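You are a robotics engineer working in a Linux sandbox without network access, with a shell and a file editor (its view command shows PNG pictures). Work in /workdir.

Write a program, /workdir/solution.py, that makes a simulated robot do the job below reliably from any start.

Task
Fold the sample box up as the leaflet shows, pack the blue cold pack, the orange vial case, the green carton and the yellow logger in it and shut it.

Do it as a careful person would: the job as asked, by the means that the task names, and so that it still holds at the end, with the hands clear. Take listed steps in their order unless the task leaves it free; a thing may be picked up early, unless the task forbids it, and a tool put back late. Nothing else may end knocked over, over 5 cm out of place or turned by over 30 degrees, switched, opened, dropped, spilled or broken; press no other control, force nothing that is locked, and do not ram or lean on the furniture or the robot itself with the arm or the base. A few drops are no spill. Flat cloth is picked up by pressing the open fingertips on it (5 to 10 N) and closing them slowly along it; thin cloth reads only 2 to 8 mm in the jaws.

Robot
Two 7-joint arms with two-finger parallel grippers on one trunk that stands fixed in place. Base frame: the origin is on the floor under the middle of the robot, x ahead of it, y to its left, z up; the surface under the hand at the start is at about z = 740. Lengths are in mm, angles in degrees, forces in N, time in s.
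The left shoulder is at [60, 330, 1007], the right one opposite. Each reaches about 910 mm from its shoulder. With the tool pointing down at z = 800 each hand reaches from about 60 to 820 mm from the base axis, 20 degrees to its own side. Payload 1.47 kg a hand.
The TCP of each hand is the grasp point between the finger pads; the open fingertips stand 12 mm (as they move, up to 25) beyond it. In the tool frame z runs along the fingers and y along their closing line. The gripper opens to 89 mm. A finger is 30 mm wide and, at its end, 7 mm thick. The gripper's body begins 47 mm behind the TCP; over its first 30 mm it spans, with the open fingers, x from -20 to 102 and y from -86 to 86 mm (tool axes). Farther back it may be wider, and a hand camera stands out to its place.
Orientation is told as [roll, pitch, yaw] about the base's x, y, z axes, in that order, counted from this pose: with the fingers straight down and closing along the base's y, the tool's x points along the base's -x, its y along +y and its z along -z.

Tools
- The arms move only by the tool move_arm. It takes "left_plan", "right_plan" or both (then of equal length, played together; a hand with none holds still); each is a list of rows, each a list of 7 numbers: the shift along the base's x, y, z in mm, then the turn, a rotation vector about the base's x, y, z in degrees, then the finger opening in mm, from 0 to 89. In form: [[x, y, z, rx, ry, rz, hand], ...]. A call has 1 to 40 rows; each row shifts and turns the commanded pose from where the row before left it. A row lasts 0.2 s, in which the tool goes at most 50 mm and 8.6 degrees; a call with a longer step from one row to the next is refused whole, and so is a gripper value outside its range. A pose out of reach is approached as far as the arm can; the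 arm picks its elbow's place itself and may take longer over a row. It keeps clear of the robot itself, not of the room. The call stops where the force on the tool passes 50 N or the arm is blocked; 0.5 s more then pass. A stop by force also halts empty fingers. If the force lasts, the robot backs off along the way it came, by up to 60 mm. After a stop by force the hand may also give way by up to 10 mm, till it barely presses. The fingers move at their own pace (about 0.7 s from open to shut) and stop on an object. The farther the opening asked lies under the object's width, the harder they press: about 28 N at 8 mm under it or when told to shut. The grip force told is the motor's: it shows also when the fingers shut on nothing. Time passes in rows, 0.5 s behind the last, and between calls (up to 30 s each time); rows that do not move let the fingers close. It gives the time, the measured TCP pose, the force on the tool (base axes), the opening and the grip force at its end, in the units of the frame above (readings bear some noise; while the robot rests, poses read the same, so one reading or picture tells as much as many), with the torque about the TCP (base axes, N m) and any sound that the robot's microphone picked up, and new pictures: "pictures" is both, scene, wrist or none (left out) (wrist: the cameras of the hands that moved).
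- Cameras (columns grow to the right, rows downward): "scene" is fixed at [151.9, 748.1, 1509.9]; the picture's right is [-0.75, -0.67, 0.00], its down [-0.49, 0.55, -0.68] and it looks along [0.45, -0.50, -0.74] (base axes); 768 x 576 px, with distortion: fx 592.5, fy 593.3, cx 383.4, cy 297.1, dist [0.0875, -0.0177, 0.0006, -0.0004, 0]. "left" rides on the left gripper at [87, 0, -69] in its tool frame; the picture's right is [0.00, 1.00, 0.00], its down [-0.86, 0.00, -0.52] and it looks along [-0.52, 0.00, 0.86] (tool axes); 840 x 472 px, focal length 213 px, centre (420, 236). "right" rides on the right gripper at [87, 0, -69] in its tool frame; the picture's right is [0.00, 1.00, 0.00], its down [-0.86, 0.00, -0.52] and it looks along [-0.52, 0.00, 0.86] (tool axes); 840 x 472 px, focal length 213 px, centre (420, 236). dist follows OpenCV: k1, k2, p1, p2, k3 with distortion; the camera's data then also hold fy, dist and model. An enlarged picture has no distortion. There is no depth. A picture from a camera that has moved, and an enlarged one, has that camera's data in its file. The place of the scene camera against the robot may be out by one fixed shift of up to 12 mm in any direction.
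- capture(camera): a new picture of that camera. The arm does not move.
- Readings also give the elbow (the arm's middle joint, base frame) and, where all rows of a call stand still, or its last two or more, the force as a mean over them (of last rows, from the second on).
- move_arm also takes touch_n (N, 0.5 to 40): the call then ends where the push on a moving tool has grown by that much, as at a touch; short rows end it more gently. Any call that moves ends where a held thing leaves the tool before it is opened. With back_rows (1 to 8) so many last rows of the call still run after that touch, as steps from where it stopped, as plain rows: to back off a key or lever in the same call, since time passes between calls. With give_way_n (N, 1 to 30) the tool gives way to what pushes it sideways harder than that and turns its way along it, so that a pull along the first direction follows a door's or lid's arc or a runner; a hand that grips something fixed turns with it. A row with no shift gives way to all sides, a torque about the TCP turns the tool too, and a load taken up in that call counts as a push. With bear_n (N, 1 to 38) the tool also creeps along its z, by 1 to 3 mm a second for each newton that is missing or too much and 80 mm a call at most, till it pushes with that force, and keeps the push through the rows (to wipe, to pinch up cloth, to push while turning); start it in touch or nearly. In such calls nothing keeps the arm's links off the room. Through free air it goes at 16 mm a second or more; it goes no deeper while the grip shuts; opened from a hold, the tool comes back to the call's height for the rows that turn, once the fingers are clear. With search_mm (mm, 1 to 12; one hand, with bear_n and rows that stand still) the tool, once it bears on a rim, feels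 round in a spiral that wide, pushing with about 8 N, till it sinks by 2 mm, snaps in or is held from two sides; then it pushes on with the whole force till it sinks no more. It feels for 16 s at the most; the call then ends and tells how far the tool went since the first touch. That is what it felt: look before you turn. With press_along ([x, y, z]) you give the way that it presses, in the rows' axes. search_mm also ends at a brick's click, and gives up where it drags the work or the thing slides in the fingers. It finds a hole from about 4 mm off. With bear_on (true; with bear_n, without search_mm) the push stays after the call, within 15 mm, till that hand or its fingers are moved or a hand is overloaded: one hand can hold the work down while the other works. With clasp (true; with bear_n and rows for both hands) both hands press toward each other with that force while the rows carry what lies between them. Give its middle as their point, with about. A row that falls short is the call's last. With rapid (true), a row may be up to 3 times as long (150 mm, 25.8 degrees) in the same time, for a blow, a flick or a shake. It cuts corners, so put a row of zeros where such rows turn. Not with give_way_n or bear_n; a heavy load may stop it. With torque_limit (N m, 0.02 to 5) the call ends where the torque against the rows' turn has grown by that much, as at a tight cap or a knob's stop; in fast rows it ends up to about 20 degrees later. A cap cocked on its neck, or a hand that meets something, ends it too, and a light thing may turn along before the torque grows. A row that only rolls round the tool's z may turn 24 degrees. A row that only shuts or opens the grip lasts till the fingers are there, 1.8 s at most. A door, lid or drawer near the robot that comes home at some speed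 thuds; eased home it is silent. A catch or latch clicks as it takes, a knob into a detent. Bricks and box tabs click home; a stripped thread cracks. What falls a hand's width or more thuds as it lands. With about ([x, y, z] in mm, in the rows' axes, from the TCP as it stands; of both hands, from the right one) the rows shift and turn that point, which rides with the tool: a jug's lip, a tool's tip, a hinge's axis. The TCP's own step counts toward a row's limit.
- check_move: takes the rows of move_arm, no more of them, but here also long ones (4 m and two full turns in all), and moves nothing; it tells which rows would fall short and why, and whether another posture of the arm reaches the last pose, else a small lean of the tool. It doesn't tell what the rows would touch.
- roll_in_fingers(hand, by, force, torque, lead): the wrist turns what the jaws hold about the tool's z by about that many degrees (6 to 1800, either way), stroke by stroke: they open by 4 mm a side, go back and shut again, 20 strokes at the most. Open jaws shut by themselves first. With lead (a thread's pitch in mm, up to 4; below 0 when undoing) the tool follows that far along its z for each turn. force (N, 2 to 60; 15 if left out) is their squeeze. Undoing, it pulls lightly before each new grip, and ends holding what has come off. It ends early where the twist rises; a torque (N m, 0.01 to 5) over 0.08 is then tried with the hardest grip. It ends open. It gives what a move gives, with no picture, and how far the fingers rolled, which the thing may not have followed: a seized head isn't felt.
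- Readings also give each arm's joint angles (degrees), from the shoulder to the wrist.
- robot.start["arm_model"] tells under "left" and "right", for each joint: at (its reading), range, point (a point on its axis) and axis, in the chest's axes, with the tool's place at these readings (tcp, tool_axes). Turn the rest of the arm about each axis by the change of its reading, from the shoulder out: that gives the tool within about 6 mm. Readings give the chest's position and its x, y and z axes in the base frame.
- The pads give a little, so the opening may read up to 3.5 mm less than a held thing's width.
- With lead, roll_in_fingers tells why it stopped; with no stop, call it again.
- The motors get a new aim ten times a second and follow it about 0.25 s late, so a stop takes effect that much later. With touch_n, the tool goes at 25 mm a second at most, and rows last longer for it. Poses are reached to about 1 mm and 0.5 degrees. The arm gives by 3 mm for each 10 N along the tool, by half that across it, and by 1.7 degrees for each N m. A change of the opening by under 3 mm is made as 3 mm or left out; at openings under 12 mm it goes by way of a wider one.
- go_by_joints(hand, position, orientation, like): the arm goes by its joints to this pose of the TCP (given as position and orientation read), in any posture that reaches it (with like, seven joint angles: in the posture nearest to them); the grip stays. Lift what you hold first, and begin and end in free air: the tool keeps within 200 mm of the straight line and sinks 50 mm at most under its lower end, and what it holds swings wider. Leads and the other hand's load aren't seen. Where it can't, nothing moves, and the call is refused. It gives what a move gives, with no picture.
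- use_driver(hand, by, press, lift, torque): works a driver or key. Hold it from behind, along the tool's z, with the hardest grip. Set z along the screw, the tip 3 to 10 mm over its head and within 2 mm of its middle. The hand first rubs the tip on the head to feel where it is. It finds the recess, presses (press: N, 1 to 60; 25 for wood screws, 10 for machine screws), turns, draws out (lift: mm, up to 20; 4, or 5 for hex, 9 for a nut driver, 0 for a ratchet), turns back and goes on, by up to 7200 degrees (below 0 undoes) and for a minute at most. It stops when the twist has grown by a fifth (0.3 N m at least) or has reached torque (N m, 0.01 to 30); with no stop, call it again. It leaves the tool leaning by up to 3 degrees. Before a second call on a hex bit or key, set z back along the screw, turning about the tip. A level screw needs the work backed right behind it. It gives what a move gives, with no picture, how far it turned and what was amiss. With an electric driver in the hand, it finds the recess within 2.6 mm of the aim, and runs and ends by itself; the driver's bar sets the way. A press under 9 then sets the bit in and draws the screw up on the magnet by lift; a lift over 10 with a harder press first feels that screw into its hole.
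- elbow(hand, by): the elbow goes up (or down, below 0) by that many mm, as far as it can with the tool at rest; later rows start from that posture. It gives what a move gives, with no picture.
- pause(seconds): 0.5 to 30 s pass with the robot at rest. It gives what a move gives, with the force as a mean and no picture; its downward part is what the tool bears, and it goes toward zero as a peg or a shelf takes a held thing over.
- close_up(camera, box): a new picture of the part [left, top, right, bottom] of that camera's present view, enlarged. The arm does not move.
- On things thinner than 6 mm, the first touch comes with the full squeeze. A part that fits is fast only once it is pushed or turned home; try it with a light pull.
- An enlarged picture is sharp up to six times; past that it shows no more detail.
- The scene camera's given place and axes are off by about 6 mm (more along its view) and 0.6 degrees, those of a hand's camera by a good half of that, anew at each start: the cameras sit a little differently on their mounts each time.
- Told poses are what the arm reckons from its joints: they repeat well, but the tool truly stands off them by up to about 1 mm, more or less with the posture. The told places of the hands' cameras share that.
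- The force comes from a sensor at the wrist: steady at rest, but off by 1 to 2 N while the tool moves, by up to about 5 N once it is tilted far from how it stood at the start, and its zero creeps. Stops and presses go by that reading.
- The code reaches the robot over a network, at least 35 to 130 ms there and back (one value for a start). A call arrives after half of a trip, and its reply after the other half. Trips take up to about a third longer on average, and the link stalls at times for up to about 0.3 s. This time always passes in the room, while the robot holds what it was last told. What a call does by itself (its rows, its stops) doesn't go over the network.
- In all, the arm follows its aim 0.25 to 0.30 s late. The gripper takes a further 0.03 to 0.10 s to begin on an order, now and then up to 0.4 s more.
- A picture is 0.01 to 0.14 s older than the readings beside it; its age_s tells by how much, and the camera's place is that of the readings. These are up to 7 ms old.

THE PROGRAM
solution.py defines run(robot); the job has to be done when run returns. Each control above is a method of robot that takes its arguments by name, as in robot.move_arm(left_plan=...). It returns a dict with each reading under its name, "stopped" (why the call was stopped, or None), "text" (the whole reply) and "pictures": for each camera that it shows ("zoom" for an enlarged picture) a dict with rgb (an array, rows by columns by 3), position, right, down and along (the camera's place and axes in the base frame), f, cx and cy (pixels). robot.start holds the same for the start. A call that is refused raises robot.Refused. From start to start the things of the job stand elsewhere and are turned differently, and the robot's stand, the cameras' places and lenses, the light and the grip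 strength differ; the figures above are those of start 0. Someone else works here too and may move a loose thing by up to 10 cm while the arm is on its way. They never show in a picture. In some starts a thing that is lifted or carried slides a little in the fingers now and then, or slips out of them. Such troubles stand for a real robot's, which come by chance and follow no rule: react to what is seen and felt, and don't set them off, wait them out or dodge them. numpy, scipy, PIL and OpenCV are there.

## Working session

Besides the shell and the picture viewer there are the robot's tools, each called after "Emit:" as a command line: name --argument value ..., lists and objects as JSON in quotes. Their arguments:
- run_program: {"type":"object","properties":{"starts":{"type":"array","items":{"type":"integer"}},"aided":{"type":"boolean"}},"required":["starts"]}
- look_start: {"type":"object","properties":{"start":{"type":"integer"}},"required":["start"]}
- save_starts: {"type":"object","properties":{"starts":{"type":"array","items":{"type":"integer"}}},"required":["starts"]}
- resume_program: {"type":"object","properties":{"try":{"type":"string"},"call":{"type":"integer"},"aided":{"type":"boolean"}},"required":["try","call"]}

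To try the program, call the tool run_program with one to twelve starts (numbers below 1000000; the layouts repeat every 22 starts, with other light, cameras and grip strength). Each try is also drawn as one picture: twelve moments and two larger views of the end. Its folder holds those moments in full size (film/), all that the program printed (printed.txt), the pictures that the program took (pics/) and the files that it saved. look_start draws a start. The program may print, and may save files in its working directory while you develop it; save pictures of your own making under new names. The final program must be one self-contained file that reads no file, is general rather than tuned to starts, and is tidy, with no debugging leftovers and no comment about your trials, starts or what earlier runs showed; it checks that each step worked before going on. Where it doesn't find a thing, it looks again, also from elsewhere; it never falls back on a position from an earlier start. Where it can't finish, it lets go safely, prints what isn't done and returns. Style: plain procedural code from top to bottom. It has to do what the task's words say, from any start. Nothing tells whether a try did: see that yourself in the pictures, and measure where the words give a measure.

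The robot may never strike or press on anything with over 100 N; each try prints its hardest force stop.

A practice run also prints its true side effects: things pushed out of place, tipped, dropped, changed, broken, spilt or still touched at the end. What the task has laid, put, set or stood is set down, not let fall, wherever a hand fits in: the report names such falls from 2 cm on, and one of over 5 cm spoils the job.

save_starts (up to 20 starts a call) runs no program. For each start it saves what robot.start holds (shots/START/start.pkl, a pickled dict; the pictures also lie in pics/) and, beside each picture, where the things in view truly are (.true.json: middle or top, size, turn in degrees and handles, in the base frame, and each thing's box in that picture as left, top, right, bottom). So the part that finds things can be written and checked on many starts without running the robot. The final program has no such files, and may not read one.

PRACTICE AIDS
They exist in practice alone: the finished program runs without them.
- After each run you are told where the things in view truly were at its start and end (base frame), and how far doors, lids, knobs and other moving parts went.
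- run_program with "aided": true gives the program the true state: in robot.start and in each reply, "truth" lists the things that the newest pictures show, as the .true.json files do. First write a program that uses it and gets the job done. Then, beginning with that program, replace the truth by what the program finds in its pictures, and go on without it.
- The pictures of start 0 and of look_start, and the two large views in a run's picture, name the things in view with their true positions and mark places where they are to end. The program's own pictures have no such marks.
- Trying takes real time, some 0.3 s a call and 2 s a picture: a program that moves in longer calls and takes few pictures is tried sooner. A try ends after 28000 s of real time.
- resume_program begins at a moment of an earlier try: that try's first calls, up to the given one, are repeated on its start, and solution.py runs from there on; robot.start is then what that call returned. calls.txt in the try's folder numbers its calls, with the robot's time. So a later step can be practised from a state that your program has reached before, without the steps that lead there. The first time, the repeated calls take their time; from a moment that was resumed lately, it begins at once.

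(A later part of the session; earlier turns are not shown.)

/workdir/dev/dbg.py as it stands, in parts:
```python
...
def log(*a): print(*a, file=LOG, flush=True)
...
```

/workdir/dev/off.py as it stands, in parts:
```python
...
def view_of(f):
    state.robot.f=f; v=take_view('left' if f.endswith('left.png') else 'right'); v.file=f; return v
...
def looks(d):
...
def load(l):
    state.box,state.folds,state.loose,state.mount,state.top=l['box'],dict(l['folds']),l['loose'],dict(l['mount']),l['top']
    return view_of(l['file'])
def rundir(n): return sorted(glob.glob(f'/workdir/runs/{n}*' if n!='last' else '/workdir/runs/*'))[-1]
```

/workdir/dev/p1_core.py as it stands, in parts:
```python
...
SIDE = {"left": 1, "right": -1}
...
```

```bash
cd /workdir; cat dev/p5_lid.py dev/p6_run.py; cat dev/v.py dev/redo.py dev/chk.py dev/off.py; ls -d */*070* 2>/dev/null | head; ls
```

```text
# ---------------------------------------------------------------- the lid

def lid_point(total, radius, off=0.0):
    """(v, z) of a point on the lid, or `off` mm outside it, when the back wall and then the lid have turned by `total`."""
    hinge = np.array([81.5, 1.5]) + 53 * unit(min(total, 90))
    return hinge + radius * unit(total) + off * unit(total - 90)


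def hold_side_wall():
    approach("right", box_pose((-101.5, -30, 40), -270, 35, -42 * ALONG), height=130)
    grip("right", 0)


def let_go_side_wall():
    grip("right", 30)
    glide("right", *[shifted(measured("right"), *(box_axes() @ [0, v, 70])) for v in (-70, -115)])


def raise_back_wall():
    """Lift the lid by its far wing, which creases the back wall."""
    def pose(total, opening):
        return box_pose((94, *lid_point(total, 100, -24)), 270, opening, (30 - total) * ALONG - 8 * ACROSS)

    hold_side_wall()
    approach("left", pose(0, 35), height=130)
    grip("left", 0)
    glide("left", *[pose(total, 0) for total in np.linspace(0, 85, 18)], still=2)
    wait(5)
    glide("left", *[pose(total, 0) for total in np.linspace(80, 40, 9)], loaded=True)
    grip("left", 35)
    glide("left", shifted(measured("left"), *(-70 * axes(measured("left"))[:, 2])))
    rise("left", 260)
    let_go_side_wall()
    park("left")
    state.folds["back wall"] = 32.0
    state.loose.add("back wall")


def push_pose(total):
    """The left hand pushing the lid; it turns and opens on the way, to go over into the straddle."""
    v, z = lid_point(total, np.interp(total, [128, 145], [120, 80]), np.interp(total, [0, 50, 120, 145], [25, 15, 4, 1.5]))
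    return box_pose((0, v, max(z, 22)), np.interp(total, [70, 120], [270, 180]), np.interp(total, [100, 125], [20, 89]),
                    40 * ALONG, ACROSS - ALONG)


def straddle_pose(total):
    """The left hand with one finger on the lid and the other behind the back wall."""
    behind = np.array([84.0, 42.0])
    points = np.array([lid_point(total, radius, 1.5) for radius in np.arange(60, 100, 0.2)]) - behind
    front = points[np.argmin(abs(np.linalg.norm(points, axis=1) - 89))]
    return box_pose((0, *behind), 180, 89, wrap(180 - heading(front)) * ALONG, ALONG)


def tuck_pose(v, z, lean):
    return box_pose((0, v, z), -270, 50, -lean * ALONG)


def swing_lid_over():
    """Push the lid, which first stands the back wall up and then bends at its own crease."""
    hold_side_wall()
    travel("left", shifted(push_pose(15), y=70), height=240)
    glide("left", *map(push_pose, np.arange(15, 129, 4)), still=2)
    let_go_side_wall()
    state.folds.update({"back wall": 90.0, "lid": 38.0})
    state.loose.add("lid")
    see_box("right")
    glide("left", *map(push_pose, np.linspace(131, 143, 5)))


def swing_sprung_lid_over():
    """A lid that is creased already would bend too soon, so the back wall is pushed up, with the right hand backing the tray."""
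    def pose(v, opening):
        return box_pose((0, v, 42), 180, opening, 72 * ALONG, ALONG)

    travel("right", tuck_pose(-115, 22, 35))
    glide("right", tuck_pose(-97, 22, 35), step=6)
    travel("left", pose(180, 0), height=240)
    glide("left", pose(90, 0), pose(89, 20), pose(87, 55), *map(straddle_pose, np.linspace(112, 146, 9)), step=8, still=2)
    glide("right", tuck_pose(-140, 30, 35), tuck_pose(-150, 100, 30))


def tuck_lid_in():
    """The left hand brings the lid down while the right one bends its flap in behind the front wall."""
    glide("left", *map(straddle_pose, np.linspace(146, 160, 6)), still=2)
    state.folds.update({"back wall": 90.0, "lid": 70.0})
    see_box("right")
    travel("right", tuck_pose(-122, 72, 0), height=95)
    glide("right", tuck_pose(-105, 67, 0), tuck_pose(-93, 61, 5), tuck_pose(-80, 60, 14), step=6, still=2)
    glide("left", *map(straddle_pose, (162, 164, 166, 167)), still=2)
    glide("right", tuck_pose(-110, 70, 14), tuck_pose(-150, 100, 30))
    glide("left", *map(straddle_pose, np.linspace(170, 180.5, 6)), still=2)
    wait(20)
    down = measured("left")
    glide("left", shifted(down, y=4, z=10), shifted(down, y=4, z=100), step=15)
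    park("left")


def lid_is_down():
    """Look whether the lid lies shut, stands ajar or has sprung wide open."""
    for height in (110, 170, 230):
        travel("right", box_pose((40, -140, height), -180, 89))
        for angle, scanned in ((90.0, ["lid"]), (55.0, ["back wall", "lid"])):
            state.folds.update({"back wall": angle, "lid": angle})
            if see_box("right", scanned):
                return state.folds["back wall"] + state.folds["lid"] > 174
    raise Failed("the lid could not be made out")


def shut_lid():
    """Shut the lid, and see after a while that it has stayed down."""
    for swing in (swing_lid_over, swing_sprung_lid_over, swing_sprung_lid_over):
        slide_tray()
        swing()
        tuck_lid_in()
        wait(10)
        if lid_is_down():
            park("right")
            return
    raise Failed("the lid keeps springing open")


# ---------------------------------------------------------------- the job

def pack_things():
    """Pack the things, then see that the later ones have not shifted the earlier."""
    for item in THINGS + THINGS[:-1]:
        pack(item)


def let_go():
    """Set down what is still held and take both hands clear."""
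    if state.carried is not None:
        touch("right", (0, 0, TABLE - measured("right")[2]), 4, step=5)
    for hand in SIDE:
        grip(hand, min(89, state.now[hand + "_grip_width"] + 20))
        move(hand, at_least(measured(hand), 200))


STEPS = [("find the box and the things", survey), ("make room", clear_the_way),
         ("bring the box within reach", bring_to_work_place), ("raise the sides", raise_sides), ("fold the ears in", fold_ears),
         ("fold the front wall over", close_front), ("fold the lid's wings and flap", fold_wings_and_flap),
         ("raise the back wall", raise_back_wall), ("pack the things", pack_things), ("shut the lid", shut_lid)]


def run(robot):
    state.robot = robot
    note(robot.start)
    for hand in SIDE:
        state.aim[hand] = measured(hand)
    for number, (_, step) in enumerate(STEPS):
        try:
            step()
        except (Failed, robot.Refused) as trouble:
            let_go()
            print("Stopped: %s. Not done: %s." % (trouble, "; ".join(name for name, _ in STEPS[number:])))
            return
    print("The box is folded, packed and shut.")
# python3 dev/v.py RUN call call ... : looks with item masks and the box model as it was before the look
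exec(open('/workdir/dev/off.py').read())
import sys
L=looks(rundir(sys.argv[1])); out=[]
for c in sys.argv[2:]:
    v=load(L[int(c)]); im=draw(v,state.box,state.folds,1) if state.box is not None else cv2.imread(v.file)
    for it in THINGS:
        m=(it.colours[-1](v.red,v.blue)&v.tinted).astype(np.uint8)
        cv2.drawContours(im,cv2.findContours(m,cv2.RETR_EXTERNAL,cv2.CHAIN_APPROX_NONE)[0],-1,dict(b=(255,255,0),o=(255,0,255),g=(0,0,255),y=(255,0,0))[it.name[0]],1)
    cv2.putText(im,c,(70,14),0,.5,(0,0,255),1); out.append(im[:400,60:780])
if len(out)%2 and len(out)>1: out.append(out[0]*0)
cv2.imwrite('/workdir/tmp/a.png',np.vstack([np.hstack(out[i:i+2]) for i in range(0,len(out),2)]))
# python3 dev/re.py RUN call [scanned names]: redo a look offline
exec(open('/workdir/dev/off.py').read())
import sys
L=looks(rundir(sys.argv[1])); l=L[int(sys.argv[2])]; v=load(l); extra=sys.argv[3:]
state.loose=set(state.loose)|set(extra); t=time.time()
box,folds,g=fine_fit([v],*rough_fit(v,[state.box],extra))
print(box,{n:round(float(folds[n])) for n in state.loose},np.sum(abs(g)<1.5),len(g),misfit(v,box,folds),time.time()-t)
print(l['truth']['sample box']['centre'],{n[11:]:round(t['now']) for n,t in l['truth'].items() if abs(t.get('now',0))>1})
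cv2.imwrite('/workdir/tmp/a.png',draw(v,box,folds,1))
# python3 dev/chk.py RUN: redo all box looks offline, print the worst misfits
exec(open('/workdir/dev/off.py').read())
import sys
for d in sorted(glob.glob(f'/workdir/runs/{sys.argv[1]}*')):
    L=looks(d); calls={int(x) for x in re.findall(r'look#(\d+)',open(d+'/log.txt').read())}; out=[]
    for c,l in L.items():
        if c not in calls or l['box'] is None: continue
        v=load(l); box,folds,g=fine_fit([v],*rough_fit(v,[state.box],sorted(state.loose) if '-s' in sys.argv else ()))
        m=misfit(v,box,folds)
        if max(m)>120: out.append(f"{c}:{m[0]:.0f}/{m[1]:.0f}")
    print(d[-10:],len(calls),' '.join(out))
# offline harness: loads core+vision with a fake robot
import json,glob,time,cv2,numpy as np
np.set_printoptions(precision=1,suppress=True,linewidth=200)
exec(open('/workdir/dev/p1_core.py').read()+open('/workdir/dev/p2_vision.py').read())
class Fake:
    def capture(self,camera):
        c=json.load(open(self.f.replace('.png','.json'))); c['rgb']=cv2.imread(self.f)[...,::-1]; return dict(pictures={camera:c})
state.robot=Fake()
def view_of(f):
    state.robot.f=f; v=take_view('left' if f.endswith('left.png') else 'right'); v.file=f; return v
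def truth_of(s):
    T={}
    for f in glob.glob(f'/workdir/shots/{s}/pics/*.true.json'):
        for t in json.load(open(f))['things']: T[t['name']]=t
    return T
def draw(v,box,folds,z=1):
    im=cv2.resize(cv2.imread(v.file),None,fx=z,fy=z,interpolation=cv2.INTER_CUBIC); fr=panel_frames(box,folds)
    for n,(pts,edge,nor) in outline_matches(v,box,folds,3).items():
        for e in edge: cv2.circle(im,tuple(((e+.5)*z-.5).round().astype(int).tolist()),1,(255,0,0),-1)
    for n,p in PANELS.items():
        for a,b in zip(p.outline,np.roll(p.outline,1,0)):
            P=project(v,np.linspace(a,b,int(np.linalg.norm(b-a)/3)+2)@fr[n][0].T+fr[n][1])
            for q in ((P+.5)*z-.5).round():
                if 0<=q[0]<im.shape[1] and 0<=q[1]<im.shape[0]: im[int(q[1]),int(q[0])]=(0,0,255)
    return im
import pickle
def looks(d):
    out=[]; f=open(d+'/looks.pkl','rb')
    while True:
        try: out.append(pickle.load(f))
        except EOFError: break
    files={h:sorted(glob.glob(f'{d}/pics/*_{h}.png'))[1:] for h in SIDE}
    for h in SIDE:
        mine=[l for l in out if l['hand']==h]
        for l,x in zip(mine,files[h][-len(mine):] if mine else []): l['file']=x
    return {l['call']:l for l in out}
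def load(l):
    state.box,state.folds,state.loose,state.mount,state.top=l['box'],dict(l['folds']),l['loose'],dict(l['mount']),l['top']
    return view_of(l['file'])
def rundir(n): return sorted(glob.glob(f'/workdir/runs/{n}*' if n!='last' else '/workdir/runs/*'))[-1]
runs/070_start62
runs/070_start63
runs/070_start68
runs/070_start77
runs/070_start81
runs/070_start82
dev
pics
runs
shots
solution.py
start0
tmp
```

```bash
cd /workdir; cat runs/070_start68/log.txt | cut -c1-200; python3 dev/v.py 070_start68 29 31 33
```

```text
#16 t38 == 0 box[575.3  99.1  13.9] 
  sight#18 y [ 777.7 -251.2   81.5] err[ 0.7 -0.2 -0.5  0. ] true uv[ 112. -388.] z0..18 tilt0
  take#18 y w34 g51 uv[ 111.  -391.4] tipz7 yaw-104 lean[ -3.  -11.6] clear50.6
#27 t58 == 1 box[575.3  99.1  13.9] 
  look#29 r BAD n2/2 a[0 0] err[ 1.8 -8.1  0.3] 
  look#31 r BAD n0/0 a[0 0] err[ 0.3  0.1 -0.1] 
  look#33 r BAD n0/0 a[0 0] err[ 0.3  0.1 -0.1] 
FAILED look_at_box:476 < approach:483 < hold:897 < slide_blank:1043 < bring_to_work_place:1058 the box does not look as it should by now
```

View /workdir/tmp/a.png

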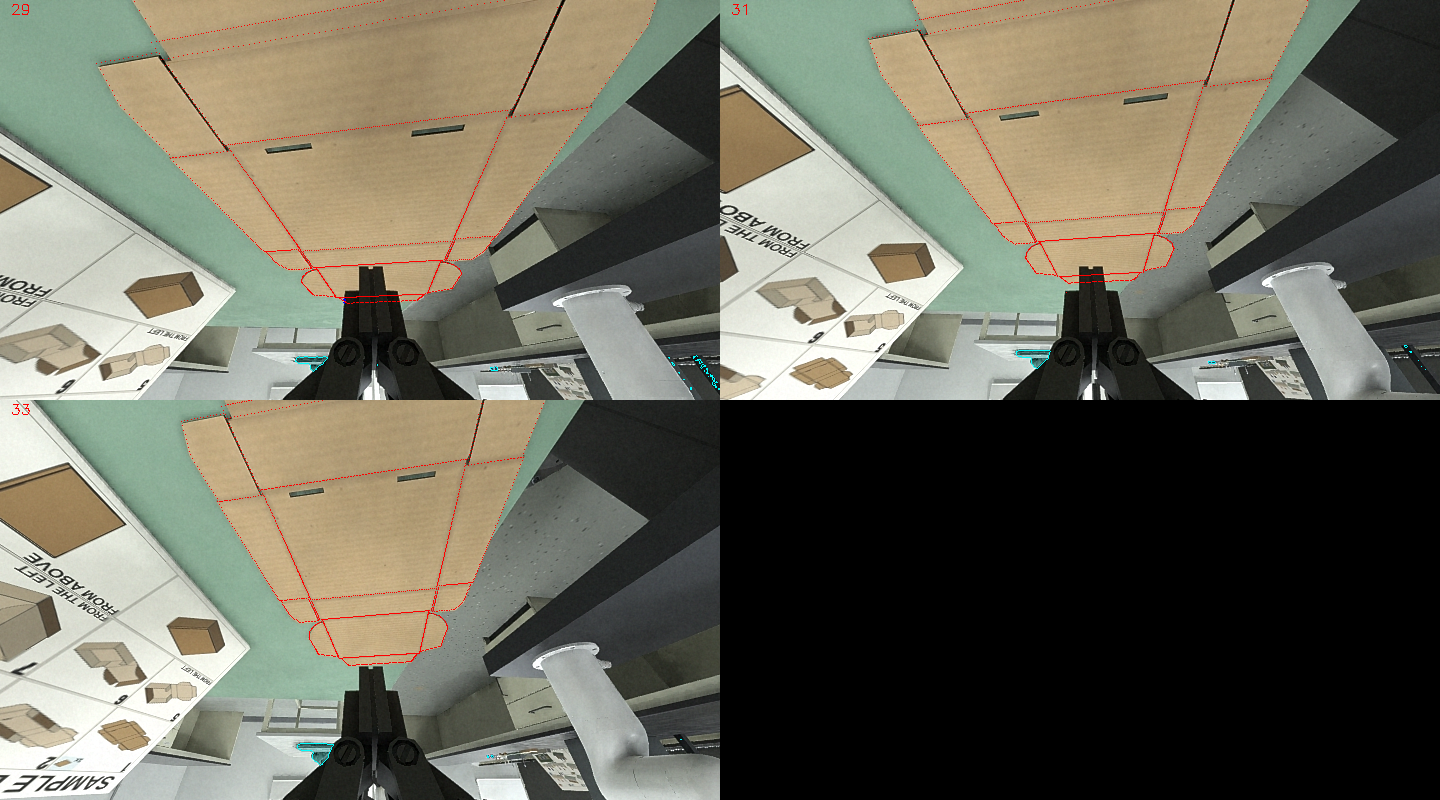

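```bash
cd /workdir; cat > tmp/c68.py <<'E'
exec(open('/workdir/dev/off.py').read())
import sys
for run,calls in (('070_start68',None),):
    L=looks(rundir(run))
    for c,l in L.items():
        v=load(l)
        rgb=cv2.imread(v.file)[...,::-1].astype(float)
        grey=np.median(rgb[425:465,300:540],axis=(0,1))
        card=v.lit&(v.tan>0.17)
        print(c,l['hand'],'grey',grey,'card tan',np.round(np.percentile(v.tan[card],[10,50,90])*100),'card r,b',np.round(100*np.median(v.red[card])),np.round(100*np.median(v.blue[card])),'table',v.table.mean().round(2), 'tan table',np.round(100*np.median(v.tan[v.table])))
E
python3 tmp/c68.py; python3 - <<'E'
import cv2,glob
f=sorted(glob.glob('/workdir/runs/070_start68/pics/*_right.png'))
print(f)
import numpy as np
cv2.imwrite('/workdir/tmp/a.png',np.vstack([cv2.imread(f[3]),cv2.imread(f[-2])]))
E
```

```text
4 left grey [176. 178. 168.] card tan [28. 29. 34.] card r,b 15.0 -28.0 table 0.12 tan table -12.0
6 left grey [166. 168. 154.] card tan [27. 28. 29.] card r,b 13.0 -29.0 table 0.29 tan table -12.0
8 left grey [190. 192. 182.] card tan [27. 28. 36.] card r,b 14.0 -28.0 table 0.11 tan table -12.0
11 right grey [159.  165.5 154. ] card tan [28. 30. 40.] card r,b 16.0 -28.0 table 0.18 tan table -12.0
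13 right grey [151. 159. 147.] card tan [26. 27. 29.] card r,b 13.0 -29.0 table 0.29 tan table -11.0
15 right grey [157. 163. 151.] card tan [26. 29. 48.] card r,b 14.0 -28.0 table 0.3 tan table -12.0
18 right grey [187. 189. 164.] card tan [28. 29. 71.] card r,b 15.0 -29.0 table 0.58 tan table -11.0
29 right grey [130. 127. 105.] card tan [19. 25. 27.] card r,b 16.0 -18.0 table 0.0 tan table -8.0
31 right grey [131. 133. 110.] card tan [17. 18. 28.] card r,b 14.0 -8.0 table 0.0 tan table -16.0
33 right grey [133. 138. 117.] card tan [20. 21. 29.] card r,b 16.0 -10.0 table 0.0 tan table -11.0
['/workdir/runs/070_start68/pics/000_right.png', '/workdir/runs/070_start68/pics/015_right.png', '/workdir/runs/070_start68/pics/017_right.png', '/workdir/runs/070_start68/pics/020_right.png', '/workdir/runs/070_start68/pics/024_right.png', '/workdir/runs/070_start68/pics/038_right.png', '/workdir/runs/070_start68/pics/040_right.png', '/workdir/runs/070_start68/pics/042_right.png']
```

View /workdir/tmp/a.png

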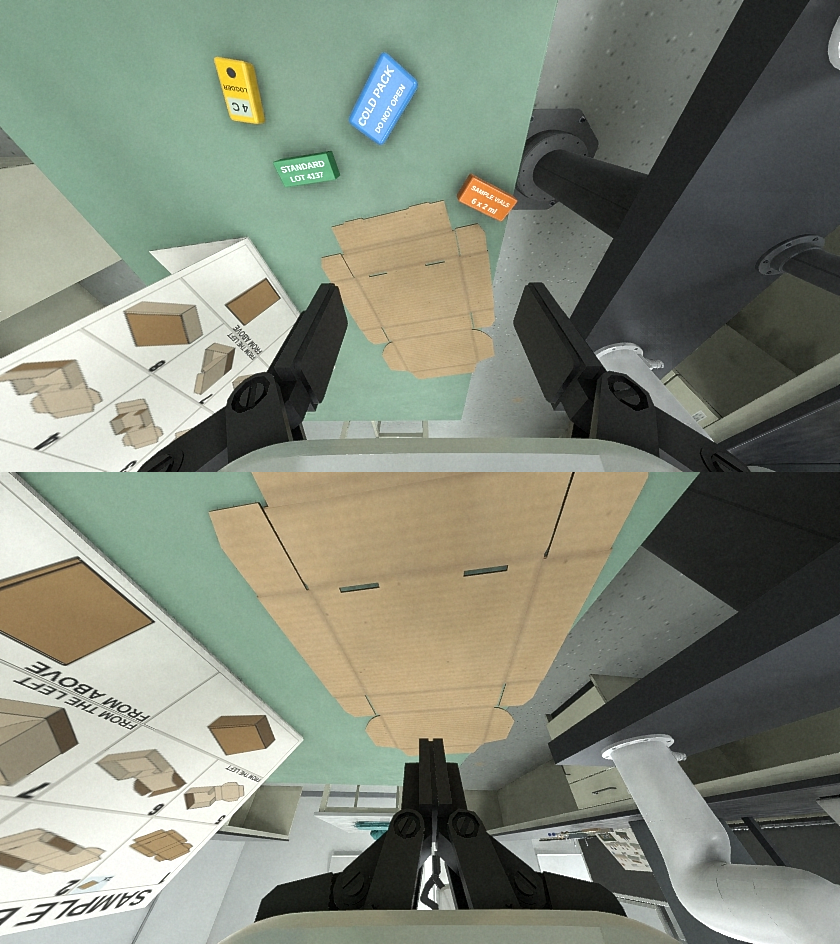

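```bash
cd /workdir; cat > tmp/c68.py <<'E'
exec(open('/workdir/dev/off.py').read())
import sys
for d in sorted(glob.glob('/workdir/runs/070*')+glob.glob('/workdir/runs/063*')+glob.glob('/workdir/runs/052*')):
    for h in SIDE:
        R=[]
        for f in sorted(glob.glob(f'{d}/pics/*_{h}.png')):
            rgb=cv2.GaussianBlur(cv2.imread(f)[...,::-1].astype(np.float32),(0,0),0.7)+3
            grey=np.median(rgb[425:465,300:540],axis=(0,1))
            v=view_of(f)
            if v.table.mean()<0.01: R.append([np.nan]*3+[np.log(grey[0]/grey[1]),np.log(grey[2]/grey[1]),grey[1],v.table.mean()]); continue
            t=np.median(rgb[v.table],axis=0)
            R.append([np.log(t[0]/t[1]),np.log(t[2]/t[1]),t[1],np.log(grey[0]/grey[1]),np.log(grey[2]/grey[1]),grey[1],v.table.mean()])
        R=np.array(R)*[100,100,1,100,100,1,100]
        lo,hi=np.nanmin(R,0),np.nanmax(R,0)
        print(d[-11:],h[0],len(R),'table r %.0f..%.0f b %.0f..%.0f g %.0f..%.0f | grey r %.0f..%.0f b %.0f..%.0f g %.0f..%.0f | share %.0f..%.0f'%tuple(np.c_[lo,hi].ravel()), 'rel b %.0f..%.0f'%(np.nanmin(R[:,1]-R[:,4]),np.nanmax(R[:,1]-R[:,4])),'rel r %.0f..%.0f'%(np.nanmin(R[:,0]-R[:,3]),np.nanmax(R[:,0]-R[:,3])),int(np.isnan(R[:,0]).sum()))
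E
python3 tmp/c68.py
```

```text
/052_start1 l 19 table r -20..-18 b -18..-16 g 112..135 | grey r -10..0 b -12..-3 g 119..150 | share 9..39 rel b -13..-4 rel r -20..-9 0
/052_start1 r 35 table r -23..-19 b -17..-15 g 90..158 | grey r -12..2 b -13..-2 g 89..169 | share 7..63 rel b -14..-3 rel r -24..-7 0
052_start11 l 13 table r -18..-16 b -15..-13 g 153..178 | grey r -3..2 b -7..-3 g 158..206 | share 6..34 rel b -12..-7 rel r -20..-14 0
052_start11 r 20 table r -15..-13 b -16..-15 g 140..181 | grey r -4..4 b -14..-5 g 129..198 | share 14..49 rel b -11..-2 rel r -19..-10 0
052_start17 l 21 table r -14..-11 b -24..-21 g 123..146 | grey r -2..9 b -25..-11 g 117..161 | share 10..43 rel b -12..1 rel r -23..-11 0
052_start17 r 34 table r -12..-7 b -22..-20 g 104..157 | grey r 1..9 b -19..-8 g 93..166 | share 7..54 rel b -13..-1 rel r -20..-11 0
/052_start5 l 19 table r -15..-13 b -26..-24 g 131..160 | grey r -2..5 b -21..-12 g 155..207 | share 9..42 rel b -14..-4 rel r -20..-12 0
/052_start5 r 30 table r -18..-12 b -27..-25 g 98..151 | grey r -5..4 b -24..-12 g 108..162 | share 7..54 rel b -14..-2 rel r -21..-8 0
/052_start7 l 19 table r -18..-16 b -18..-16 g 125..146 | grey r -8..2 b -12..-2 g 116..155 | share 5..39 rel b -14..-4 rel r -19..-9 0
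/052_start7 r 29 table r -16..-11 b -16..-14 g 99..156 | grey r -4..9 b -12..-1 g 99..181 | share 7..59 rel b -14..-3 rel r -26..-9 0
/052_start9 l 21 table r -18..-16 b -21..-19 g 137..169 | grey r -8..2 b -16..-6 g 126..171 | share 8..41 rel b -14..-3 rel r -20..-10 0
/052_start9 r 32 table r -18..-14 b -18..-15 g 96..157 | grey r -5..5 b -14..-4 g 105..184 | share 7..47 rel b -12..-2 rel r -23..-9 0
063_start46 l 21 table r -14..-13 b -18..-15 g 154..199 | grey r -3..5 b -11..-3 g 164..228 | share 9..38 rel b -15..-6 rel r -19..-10 0
063_start46 r 46 table r -13..-11 b -19..-15 g 89..182 | grey r -2..9 b -14..-3 g 112..209 | share 5..60 rel b -15..-4 rel r -21..-10 0
063_start55 l 20 table r -15..-13 b -24..-22 g 122..140 | grey r -6..5 b -19..-9 g 120..149 | share 14..39 rel b -14..-4 rel r -20..-8 0
063_start55 r 67 table r -20..-14 b -21..-19 g 94..154 | grey r -7..5 b -17..-4 g 90..160 | share 4..54 rel b -15..-2 rel r -25..-9 0
063_start58 l 20 table r -17..-15 b -19..-17 g 115..154 | grey r -6..3 b -15..-6 g 122..179 | share 11..39 rel b -12..-3 rel r -19..-10 0
063_start58 r 52 table r -16..-11 b -20..-18 g 92..148 | grey r -5..7 b -17..-6 g 101..170 | share 6..55 rel b -13..-1 rel r -23..-7 0
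063_start59 l 20 table r -16..-15 b -23..-22 g 124..165 | grey r -5..4 b -18..-7 g 140..196 | share 10..35 rel b -15..-5 rel r -19..-10 0
063_start59 r 45 table r -19..-14 b -31..-28 g 69..148 | grey r -6..5 b -25..-13 g 88..169 | share 5..62 rel b -17..-4 rel r -22..-10 0
063_start60 l 4 table r -16..-14 b -24..-22 g 136..173 | grey r 0..4 b -15..-10 g 133..169 | share 14..27 rel b -13..-7 rel r -19..-15 0
063_start60 r 11 table r -20..-17 b -21..-20 g 137..157 | grey r -2..0 b -12..-7 g 136..175 | share 12..30 rel b -14..-9 rel r -20..-15 0
063_start62 l 22 table r -19..-18 b -11..-10 g 150..181 | grey r -16..6 b -14..-1 g 35..167 | share 0..40 rel b -9..2 rel r -25..-10 4
063_start62 r 23 table r -17..-15 b -13..-11 g 143..190 | grey r -3..7 b -18..-2 g 126..185 | share 0..46 rel b -10..3 rel r -20..-14 3
070_start62 l 21 table r -19..-18 b -11..-10 g 152..182 | grey r -16..6 b -14..-2 g 34..160 | share 0..40 rel b -8..3 rel r -25..-11 3
070_start62 r 43 table r -18..-15 b -13..-11 g 118..184 | grey r -7..8 b -19..-2 g 120..185 | share 0..58 rel b -10..3 rel r -26..-9 5
070_start63 l 20 table r -17..-15 b -20..-18 g 108..140 | grey r -5..4 b -16..-6 g 105..144 | share 11..42 rel b -14..-4 rel r -20..-11 0
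070_start63 r 46 table r -20..-16 b -18..-17 g 97..163 | grey r -12..13 b -24..-8 g 93..145 | share 0..57 rel b -9..3 rel r -33..-9 4
070_start68 l 4 table r -21..-18 b -18..-16 g 142..180 | grey r -2..-1 b -9..-2 g 164..195 | share 11..29 rel b -16..-7 rel r -19..-17 0
070_start68 r 8 table r -22..-19 b -15..-13 g 144..170 | grey r -6..2 b -19..-8 g 115..192 | share 0..58 rel b -7..1 rel r -19..-14 3
070_start77 l 20 table r -22..-21 b -19..-17 g 108..150 | grey r -12..-2 b -14..-2 g 103..153 | share 16..40 rel b -15..-5 rel r -20..-9 0
070_start77 r 45 table r -22..-19 b -20..-18 g 83..142 | grey r -10..3 b -15..-2 g 92..155 | share 6..54 rel b -16..-3 rel r -24..-9 0
070_start81 l 20 table r -14..-13 b -26..-24 g 120..149 | grey r -3..6 b -20..-12 g 121..177 | share 10..36 rel b -14..-5 rel r -20..-11 0
070_start81 r 40 table r -15..-11 b -24..-22 g 58..144 | grey r -2..9 b -21..-9 g 105..192 | share 3..61 rel b -14..-2 rel r -23..-11 0
070_start82 l 20 table r -12..-10 b -21..-19 g 131..158 | grey r -6..12 b -24..-10 g 109..141 | share 0..37 rel b -11..4 rel r -24..-14 3
070_start82 r 47 table r -13..-10 b -22..-19 g 78..148 | grey r -2..12 b -17..-6 g 88..212 | share 7..58 rel b -14..-3 rel r -24..-10 0
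```

```bash
cd /workdir; cat > tmp/c68.py <<'E'
exec(open('/workdir/dev/off.py').read())
import sys
out=[]
for d in ['/workdir/runs/070_start62','/workdir/runs/070_start81']:
    for h in SIDE:
        s=''
        for f in sorted(glob.glob(f'{d}/pics/*_{h}.png')):
            rgb=cv2.GaussianBlur(cv2.imread(f)[...,::-1].astype(np.float32),(0,0),0.7)+3
            grey=np.median(rgb[425:465,300:540],axis=(0,1))
            v=view_of(f)
            t=np.median(rgb[v.table][:,1]) if v.table.mean()>0.01 else 0
            s+=' %s:%.0f/%.0f'%(f.split('/')[-1][:3],grey[1],t)
            if grey[1]<60 or 0<t<70: out.append(cv2.imread(f))
        print(d[-8:],h,s)
out=out[:4]
while len(out)<4: out.append(out[0]*0)
cv2.imwrite('/workdir/tmp/a.png',cv2.resize(np.vstack([np.hstack(out[:2]),np.hstack(out[2:])]),None,fx=.7,fy=.7))
E
python3 tmp/c68.py
```

```text
_start62 left  000:149/155 006:139/154 008:109/164 011:160/156 035:151/0 056:144/160 074:142/166 076:154/162 094:144/167 096:145/166 103:130/152 111:140/162 114:34/157 210:129/157 220:130/160 236:136/163 238:156/0 254:152/182 256:141/163 269:148/169 276:131/0
_start62 right  000:137/163 015:182/162 017:185/184 020:170/176 023:153/0 026:150/0 028:162/169 059:129/0 061:143/173 120:169/167 127:151/150 134:164/161 136:158/162 148:167/171 164:159/166 193:164/168 200:167/174 202:145/0 204:152/169 272:135/132 290:161/163 292:159/166 301:133/157 308:151/168 310:165/171 312:156/164 321:145/155 328:155/162 330:174/180 332:185/165 341:143/173 348:163/181 350:157/163 352:167/180 361:154/0 368:168/173 370:155/172 372:160/168 374:150/167 376:132/118 384:131/161 387:120/150 399:166/174
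_start81 left  000:128/126 006:148/142 008:144/146 011:177/143 045:165/120 067:160/133 082:157/130 084:169/136 100:160/131 102:168/140 109:161/134 117:153/127 120:143/130 213:161/135 228:176/149 230:175/142 246:162/138 248:121/131 261:128/136 268:124/123
_start81 right  000:128/110 015:159/124 017:142/129 020:150/131 024:192/131 038:122/130 069:106/113 126:134/112 133:149/126 140:155/131 142:140/119 153:150/127 168:150/125 199:167/135 205:138/122 207:119/129 264:105/58 282:152/130 284:155/128 293:163/133 300:146/130 302:147/128 304:154/124 313:160/123 320:142/120 322:150/133 324:126/116 333:134/117 340:147/130 342:154/136 344:127/129 353:132/118 360:142/122 362:138/128 364:140/119 366:163/144 368:110/66 376:107/110 379:105/108 391:147/130
```

View /workdir/tmp/a.png

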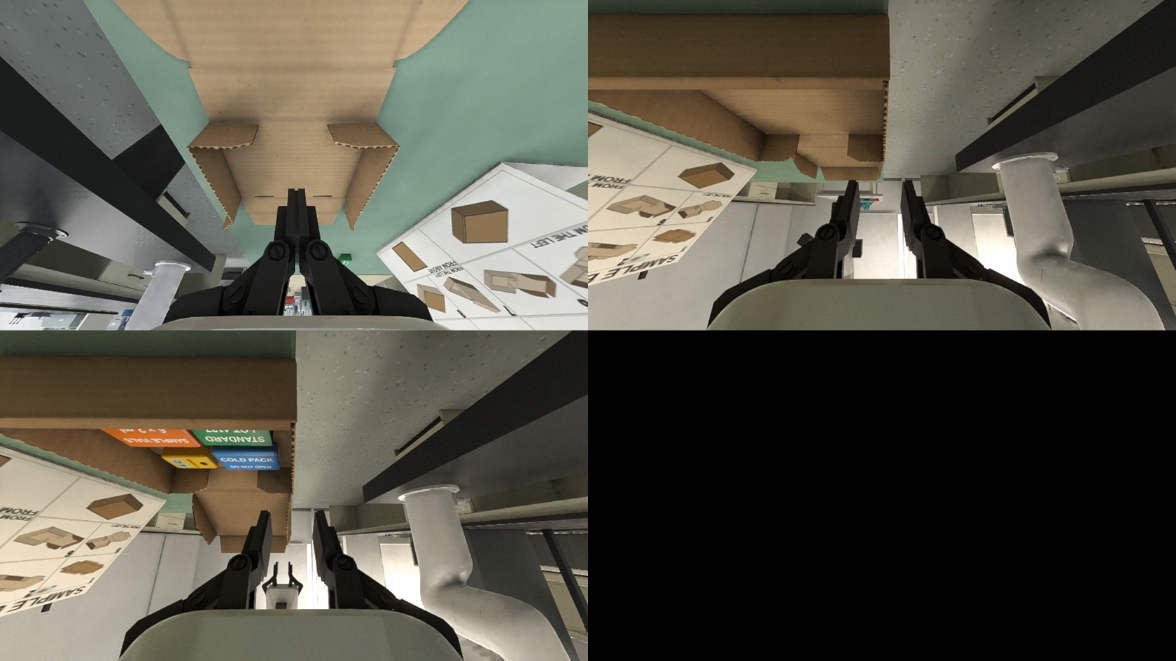

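```bash
cd /workdir; cat > tmp/c68.py <<'E'
exec(open('/workdir/dev/off.py').read())
import sys
seen=set()
def est(f):
    rgb=cv2.GaussianBlur(cv2.imread(f)[...,::-1].astype(np.float32),(0,0),0.7)[:390]+3
    red,blue=np.log(rgb[...,0]/rgb[...,1]),np.log(rgb[...,2]/rgb[...,1])
    g=(rgb[...,1]>60)&(abs(red+0.17)<0.13)&(abs(red+blue+0.39)<0.15)
    t=np.median(rgb[g],axis=0) if g.any() else np.ones(3)
    v=view_of(f)
    o=np.median(rgb[v.table[:390]],axis=0) if v.table.mean()>0.01 else np.ones(3)
    grey=np.median(cv2.imread(f)[425:465,300:540,1])+3
    return '%3.0f %3.0f g%3.0f sh%2.0f | d %2.0f %2.0f t/g %.2f'%(100*np.log(t[0]/t[1]),100*np.log(t[2]/t[1]),t[1],100*g.mean(),100*np.log(t[0]/t[1]/o[0]*o[1]),100*np.log(t[2]/t[1]/o[2]*o[1]),t[1]/grey)
for d in sorted(glob.glob('/workdir/runs/0[3-7]*'))[::-1]:
    s=d.split('start')[-1]
    if s in seen or int(d.split('/')[-1][:3])<34: continue
    fs=[sorted(glob.glob(f'{d}/pics/0[01]*_{h}.png')) for h in SIDE]
    if min(map(len,fs))<2: continue
    seen.add(s)
    print(d[-11:],est(fs[0][1]),'   ',est(fs[1][1]))
E
python3 tmp/c68.py
```

```text
070_start82 -11 -21 g149 sh17 | d -0 -0 t/g 1.17     -12 -20 g122 sh13 | d -0  0 t/g 0.88
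070_start81 -14 -25 g142 sh12 | d  0 -0 t/g 0.96     -15 -23 g124 sh19 | d  0  0 t/g 0.78
070_start77 -22 -18 g128 sh20 | d  0 -0 t/g 0.88     -21 -18 g116 sh17 | d  0 -0 t/g 0.89
070_start68 -20 -18 g161 sh15 | d  0 -0 t/g 0.89     -22 -14 g166 sh22 | d  0  0 t/g 0.98
070_start63 -17 -20 g112 sh25 | d  0 -0 t/g 0.91     -20 -18 g131 sh39 | d  0  0 t/g 1.12
070_start62 -19 -11 g154 sh23 | d -0 -0 t/g 1.11     -16 -12 g162 sh18 | d -0 -0 t/g 0.89
063_start60 -15 -24 g156 sh17 | d  0 -0 t/g 0.92     -19 -21 g145 sh14 | d  0 -0 t/g 0.89
063_start59 -16 -23 g139 sh13 | d  0 -0 t/g 0.88     -18 -30 g129 sh20 | d  0  0 t/g 0.87
063_start58 -16 -18 g125 sh14 | d  0 -0 t/g 0.78     -15 -19 g136 sh33 | d  0 -0 t/g 0.84
063_start55 -15 -23 g134 sh20 | d  0 -0 t/g 0.91     -19 -19 g136 sh17 | d  0 -0 t/g 0.89
063_start46 -13 -17 g187 sh15 | d -0 -0 t/g 0.93     -13 -17 g155 sh20 | d -0 -0 t/g 0.88
057_start35 -13 -21 g147 sh19 | d -0 -0 t/g 0.86     -12 -20 g129 sh23 | d -0 -0 t/g 0.87
057_start30 -20 -13 g137 sh17 | d  0  0 t/g 0.94     -16 -15 g121 sh33 | d -0 -0 t/g 0.84
053_start34 -18 -19 g126 sh14 | d  0 -0 t/g 0.95     -19 -22 g123 sh24 | d  0  0 t/g 0.83
053_start32 -16 -21 g120 sh14 | d  0 -0 t/g 0.86     -14 -22 g112 sh17 | d  0 -0 t/g 0.85
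053_start28 -13 -20 g168 sh16 | d -0 -0 t/g 0.91     -21 -14 g144 sh20 | d  0 -0 t/g 0.91
053_start26 -18 -10 g154 sh16 | d -0  0 t/g 0.85     -17 -13 g134 sh27 | d -0 -0 t/g 0.90
053_start25   0   0 g  1 sh 0 | d -3 31 t/g 0.01     -16 -21 g122 sh31 | d  0  0 t/g 0.86
/052_start9 -18 -20 g150 sh15 | d  0 -0 t/g 0.97     -18 -17 g157 sh24 | d  0 -0 t/g 0.90
/052_start7 -17 -17 g130 sh16 | d  0 -0 t/g 0.92     -16 -15 g157 sh14 | d -0 -0 t/g 0.87
/052_start5 -14 -25 g135 sh17 | d  0  0 t/g 0.81     -16 -26 g129 sh33 | d  0  0 t/g 0.84
052_start17 -14 -23 g139 sh33 | d -0 -0 t/g 0.97     -11 -21 g142 sh44 | d -0  0 t/g 0.90
052_start11 -17 -14 g178 sh20 | d -0 -0 t/g 0.87     -15 -16 g142 sh17 | d -0 -0 t/g 0.95
/052_start1 -19 -16 g124 sh15 | d  0 -0 t/g 0.84     -21 -16 g147 sh24 | d  0 -0 t/g 0.87
/047_start2 -22 -23 g136 sh15 | d  0 -0 t/g 0.82     -17 -22 g124 sh20 | d  0  0 t/g 0.88
/047_start0 -20 -19 g140 sh22 | d  0 -0 t/g 0.83     -16 -19 g159 sh35 | d  0  0 t/g 0.84
034_start12 -17 -16 g127 sh15 | d -0 -0 t/g 1.09     -19 -14 g157 sh24 | d  0 -0 t/g 0.83
```

```bash
cd /workdir; mkdir -p dev/bak9; cp dev/p*.py dev/bak9/; cat dev/dbg.py | cut -c1-220; cat dev/res.py dev/e.py dev/mk.sh dev/clean.sh dev/logs.sh
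```

```text
# ================================================================ DEV ONLY
import json, pickle, time, traceback, sys
np.set_printoptions(precision=1, suppress=True, linewidth=200)
LOG = open('log.txt', 'w')
def log(*a): print(*a, file=LOG, flush=True)
TR = {}
NC = [0]
SAVED = open('looks.pkl', 'wb')
STATES = open('states.pkl', 'wb')
_note = note
def note(reply):
    NC[0] += 1
    for t in reply.get('truth', []) or []: TR[t['name']] = t
    for l in reply.get('text', '').split('\n'):
        if any(w in l.lower() for w in ('click', 'thud', 'sound', 'crack')): log('    SOUND', NC[0] - 1, l[:100])
    st = reply.get('stopped')
    if st and 'changed' not in st: log('    STOP', NC[0] - 1, st[:140])
    extra = [l for l in reply.get('text', '').split('\n') if not re.match(r'(left|right|chest)[_ ](pos|ori|ft_|tor|grip|fing|joint|elbow|axes|mean|still)|t: |taken|stop|heard|$', l)]
    if extra and NC[0] > 1 and 'stopped' in reply and not st: log('    TEXT', NC[0] - 1, ' | '.join(extra)[:200])
    return _note(reply)
_move = move
def move(hand, *poses, **k):
    far = max([stretch(hand, p) for p in poses], default=0)
    if far > 716: log(f'    FAR {NC[0]} {hand} {far:.0f}', [x.name for x in traceback.extract_stack()[-4:-1]])
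    r = _move(hand, *poses, **k)
    f = sys._getframe(1)
    if f.f_code.co_name == 'pry' and k.get('still') == 3 and (k.get('step') is None or len(poses) > 1):
        L = f.f_locals; part = L['part']; t = tipb(hand, -part.inward); F = L['free'] - force(hand)
        log(f"    pry{L['attempt']} {short(part.name)} #{NC[0]-1} out{(part.crease - t[:2]) @ part.inward:.1f} z{t[2]:.1f} push{F @ L['inward']:.1f} up{F[2]:.1f}", [f"{x['now']:.0f}" for n, x in fresh().items() if n == t
    if VERBOSE and (k.get('bear_on') or f.f_code.co_name == 'pry' and k.get('still') == 3):
        h = hand if k.get('bear_on') else OTHER[hand]
        log(f"      {f.f_code.co_name} holder tip{tipb(h)} F{box_axes().T @ force(h)} g{state.now[h + '_grip_width']:.0f}")
    return r
VERBOSE = False
def short(n): return n.replace('sample box ', '').replace('left ', 'N').replace('right ', 'F').replace('near ', 'N').replace('far ', 'F').replace('back ', 'b').replace('front ', 'f').replace('lid ', '').replace(' wall', 
def tname(n): return 'sample box ' + n.replace('near ', 'left ').replace('far ', 'right ').replace('wing', 'lid wing').replace('flap', 'lid flap')
def fresh(): return {t['name']: t for t in state.now.get('truth', []) or []}
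def tbox():
    b = TR['sample box']; yaw = b['yaw']
    ax = [t['axis'] for n, t in fresh().items() if n.endswith(('back wall', 'front wall', 'left side', 'right side'))]
    if ax: yaw += np.mean([wrap(heading(a) - yaw, 90) for a in ax]) * 0.7
    return np.array([*b['centre'][:2], yaw])
def tipb(h, finger=None):
    p = measured(h); p[6] = state.now[h + '_grip_width']; R = axes(p)
    a = 0 if finger is None else np.sign(R[:2, 1] @ (box_axes()[:2, :2] @ finger)) * p[6] / 2
    return box_axes().T @ (p[:3] + R @ [0, a, tip_length(p[6])] - box_point(0, 0, 0))
def angles(): return ' '.join(f"{short(n)}{t['now']:.0f}" for n, t in sorted(TR.items()) if 'now' in t and abs(t['now']) > 0.6)
def show(tag, h=None, finger=None, J=False):
    s = ''
    if h: s = f"{h[0]} tip{tipb(h, finger)} F{box_axes().T @ force(h)} g{state.now[h+'_grip_width']:.0f}" + (str(np.array(state.now[h + '_joint angles']).round().astype(int)) if J else '')
    log(f"#{NC[0]-1} t{state.now['t']:.0f}", tag, s, angles())
def snap(cam): return take_view(cam)
_take_view = take_view
def take_view(hand):
    v = _take_view(hand)
    pickle.dump(dict(call=NC[0] - 1, hand=hand, truth=fresh(), box=state.box, folds=dict(state.folds), loose=set(state.loose), mount=dict(state.mount), top=state.top, aim={h: a.copy() for h, a in state.aim.items()}, thin
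    return v
_box_agrees = box_agrees; LASTBAD = [0]
def box_agrees(view, box, folds, gaps):
    ok = _box_agrees(view, box, folds, gaps)
    if state.box is not None and not (not ok and LASTBAD[0] == NC[0]):
        if not ok: LASTBAD[0] = NC[0]
        e = ''
        if 'sample box' in fresh():
            d = box - tbox(); d[2] = wrap(d[2]); e = f"err{d}"
        e += ' ' + ' '.join(f"{short(n)}{folds[n]:.0f}" + (f"/{fresh()[tname(n)]['now']:.0f}" if tname(n) in fresh() else '') for n in sorted(state.loose))
        log(f"  look#{NC[0]-1} {view.hand[0]} {'ok' if ok else 'BAD'} n{np.sum(abs(gaps) < 1.5)}/{len(gaps)} a{np.round(misfit(view, box, folds)).astype(int)} {e}")
    return ok
def tr_item(item, at):
    t = fresh().get(item.name)
    if t is None: return ''
    e = '' if at is None else f"err{np.r_[at[:2] - t['centre'][:2], wrap(at[2] - t['yaw'] - 90 * (item.name[0] == 'y'), 180), at[3] + 740 - t['centre'][2]]}"
    return e + f" true uv{in_box(np.array(t['centre'])).round()} z{t['foot_top_z'][0] - 740:.0f}..{t['foot_top_z'][1] - 740:.0f} tilt{t['tilt']}"
_sight = sight
def sight(view, item):
    at = _sight(view, item)
    if state.folds.get('front wall') or at is None or view.eye[2] < TABLE + 215:
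        log(f"  sight#{NC[0]-1} {item.name[0]}", at if at is None else at[:3], tr_item(item, at))
    return at
_best = best_fit; FITS = []
def best_fit(fits, most):
    FITS[:] = [round(f[0], 1) for f in fits]; return _best(fits, most)
_study = study
def study(item, spot):
    at = _study(item, spot)
    log(f"  study#{NC[0]-1} {item.name[0]}", at if at is None else np.r_[in_box(at), at[2:]].round(), np.array(FITS), tr_item(item, at))
    return at
_take = take
def take(item, pose, width):
    if not is_flat(item) or abs(pose[6] - width - 13) > .1 or width != item.size[1] or clearance(item, pose) < 8:
        log(f"  take#{NC[0]-1} {item.name[0]} w{width:.0f} g{pose[6]:.0f} uv{in_box(pose)} tipz{pose[2] - 740 - tip_length(width):.0f} yaw{pose[3]:.0f} lean{pose[4:6]} clear{clearance(item, pose):.1f}")
    return _take(item, pose, width)
SC = []
def zoom(P=(0, 0, 20), r=130):
    if not SC: SC.append(state.robot.start['pictures'].get('scene') or note(state.robot.capture(camera='scene'))['pictures']['scene'])
    c = SC[0]; d = box_point(*P) - np.array(c['position']); z = d @ c['along']
    x = c['cx'] + c['f'] * (d @ c['right']) / z; y = c['cy'] + c['f'] * (d @ c['down']) / z; w = r * c['f'] / z
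    note(state.robot.close_up(camera='scene', box=[int(max(0, x - w * 4 / 3)), int(max(0, y - w)), int(min(768, x + w * 4 / 3)), int(min(576, y + w))]))
def traced(name, hand=None):
    f = globals()[name]
    def g(*a, **k):
        r = f(*a, **k)
        h = hand or next((x for x in a if isinstance(x, str) and x in SIDE), None)
        show(name + ' ' + ' '.join(short(x.name) for x in a if hasattr(x, 'name')), h)
        return r
    globals()[name] = g
for _n in ('pry', 'push_up', 'hold'): traced(_n)
for _n in ('roll_inner_wall',): traced(_n, 'right')
_holds = holds
def holds(item):
    w, f = state.now['right_grip_width'], state.now['right_finger_force']; t = tipb('right')
    ok = _holds(item)
    if not ok: log(f"  LOST {item.name[0]} #{NC[0]-1} in {sys._getframe(1).f_code.co_name} w{w:.1f} f{f:.1f} tip{t}")
    return ok
_slide = slide_in_fingers
def slide_in_fingers(item):
    r = _slide(item); t = fresh().get(item.name)
    log(f"  slid {item.name[0]} {r:.1f}", t and f"true{(t['centre'][:2] - measured('right')[:2]) @ axes(measured('right'))[:2, 0]:.1f} z{t['foot_top_z'][0] - 740:.0f} tilt{t['tilt']}")
    return r
_well = lies_well
def lies_well(item):
    ok = _well(item)
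    log(f"  {'well' if ok else 'ASKEW'} {item.name[0]} off{in_box(item.at) - item.place} yaw{wrap(item.at[2] - state.box[2], 180):.1f}")
    return ok
def stepped(i, name, f):
    def g():
        keep = {k: v for k, v in vars(state).items() if k not in ('robot', 'now', 'carried')}
        pickle.dump(dict(step=i, call=NC[0] - 1, state=keep, things=[(t.at, t.packed) for t in THINGS], TR=TR), STATES); STATES.flush()
        t0 = time.time()
        try: f()
        except Exception as e:
            log('FAILED', ' < '.join(f"{x.name}:{x.lineno}" for x in traceback.extract_tb(e.__traceback__)[::-1] if x.name != 'g'), e); raise
        log(f"#{NC[0]-1} t{state.now['t']:.0f} == {i} box{state.box}", angles() if i in (3, 6, 7, 9) else '')
    return g
STEPS[:] = [(n, stepped(i, n, f)) for i, (n, f) in enumerate(STEPS)]
# python3 dev/res.py RUN STEP [LOOKCALL]: build a solution.py that resumes at that step (or, at a look, runs experiment() of dev/x.py, then the steps after STEP)
import sys,glob,pickle,subprocess,zlib
d=sorted(glob.glob(f'/workdir/runs/{sys.argv[1]}*'))[-1]; f=open(d+'/states.pkl','rb')
while True:
    h=pickle.load(f)
    if h['step']==int(sys.argv[2]): break
extra=''
if len(sys.argv)>3 and sys.argv[3]!='x':
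    f=open(d+'/looks.pkl','rb')
    while True:
        l=pickle.load(f)
        if l['call']==int(sys.argv[3]): break
    h['state'].update({k:l[k] for k in('box','folds','loose','mount','aim') if k in l}); h['things']=l.get('things',h['things']); h['call']=l['call']; h['TR'].update(l['truth'])
if len(sys.argv)>3:
    extra=open('/workdir/dev/x.py').read()+f"\nSTEPS[{h['step']}] = ('experiment', stepped({h['step']}, 'experiment', experiment))\n"
subprocess.run(['sh','/workdir/dev/mk.sh'])
s=open('/workdir/solution.py').read().replace("bytes.fromhex(RESUME)","__import__('zlib').decompress(bytes.fromhex(%r))"%zlib.compress(pickle.dumps(h)).hex())
open('/workdir/solution.py','w').write(s+extra); print(d.split('/')[-1],'call',h['call'])
_run = run
def run(robot):
    if robot.start['t'] < 1: return _run(robot)
    import os
    here = pickle.loads(bytes.fromhex(RESUME))
    vars(state).update(here['state']); TR.update(here['TR']); NC[0] = here['call']
    for t, (at, packed) in zip(THINGS, here['things']): t.at, t.packed = at if at is None or len(at) == 6 else lying_flat(t, at, at[2]), packed
    del STEPS[:here['step']]
    _run(robot)
cd /workdir; cat dev/p1_core.py $(ls dev/p[2-9]_*.py 2>/dev/null) dev/dbg.py dev/e.py > solution.py; python3 -m py_compile solution.py; rm -rf __pycache__
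cd /workdir; cat dev/p1_core.py dev/p[2-6]_*.py > solution.py; python3 -m py_compile solution.py; rm -rf __pycache__; wc -l solution.py
# sh dev/logs.sh RUN [pattern to keep]: condensed logs of all starts of a run
for d in /workdir/runs/$1*; do echo "--- $(basename $d)"; grep -v "held thing left\|FAR" $d/log.txt | grep -E "${2:-.}" | sed -e 's/  */ /g' -e 's/(the readings.*//' -e 's/; the commanded.*//' | cut -c1-170; grep -v '^truly' $d/printed.txt | tail -n 3 | cut -c1-200; done
```

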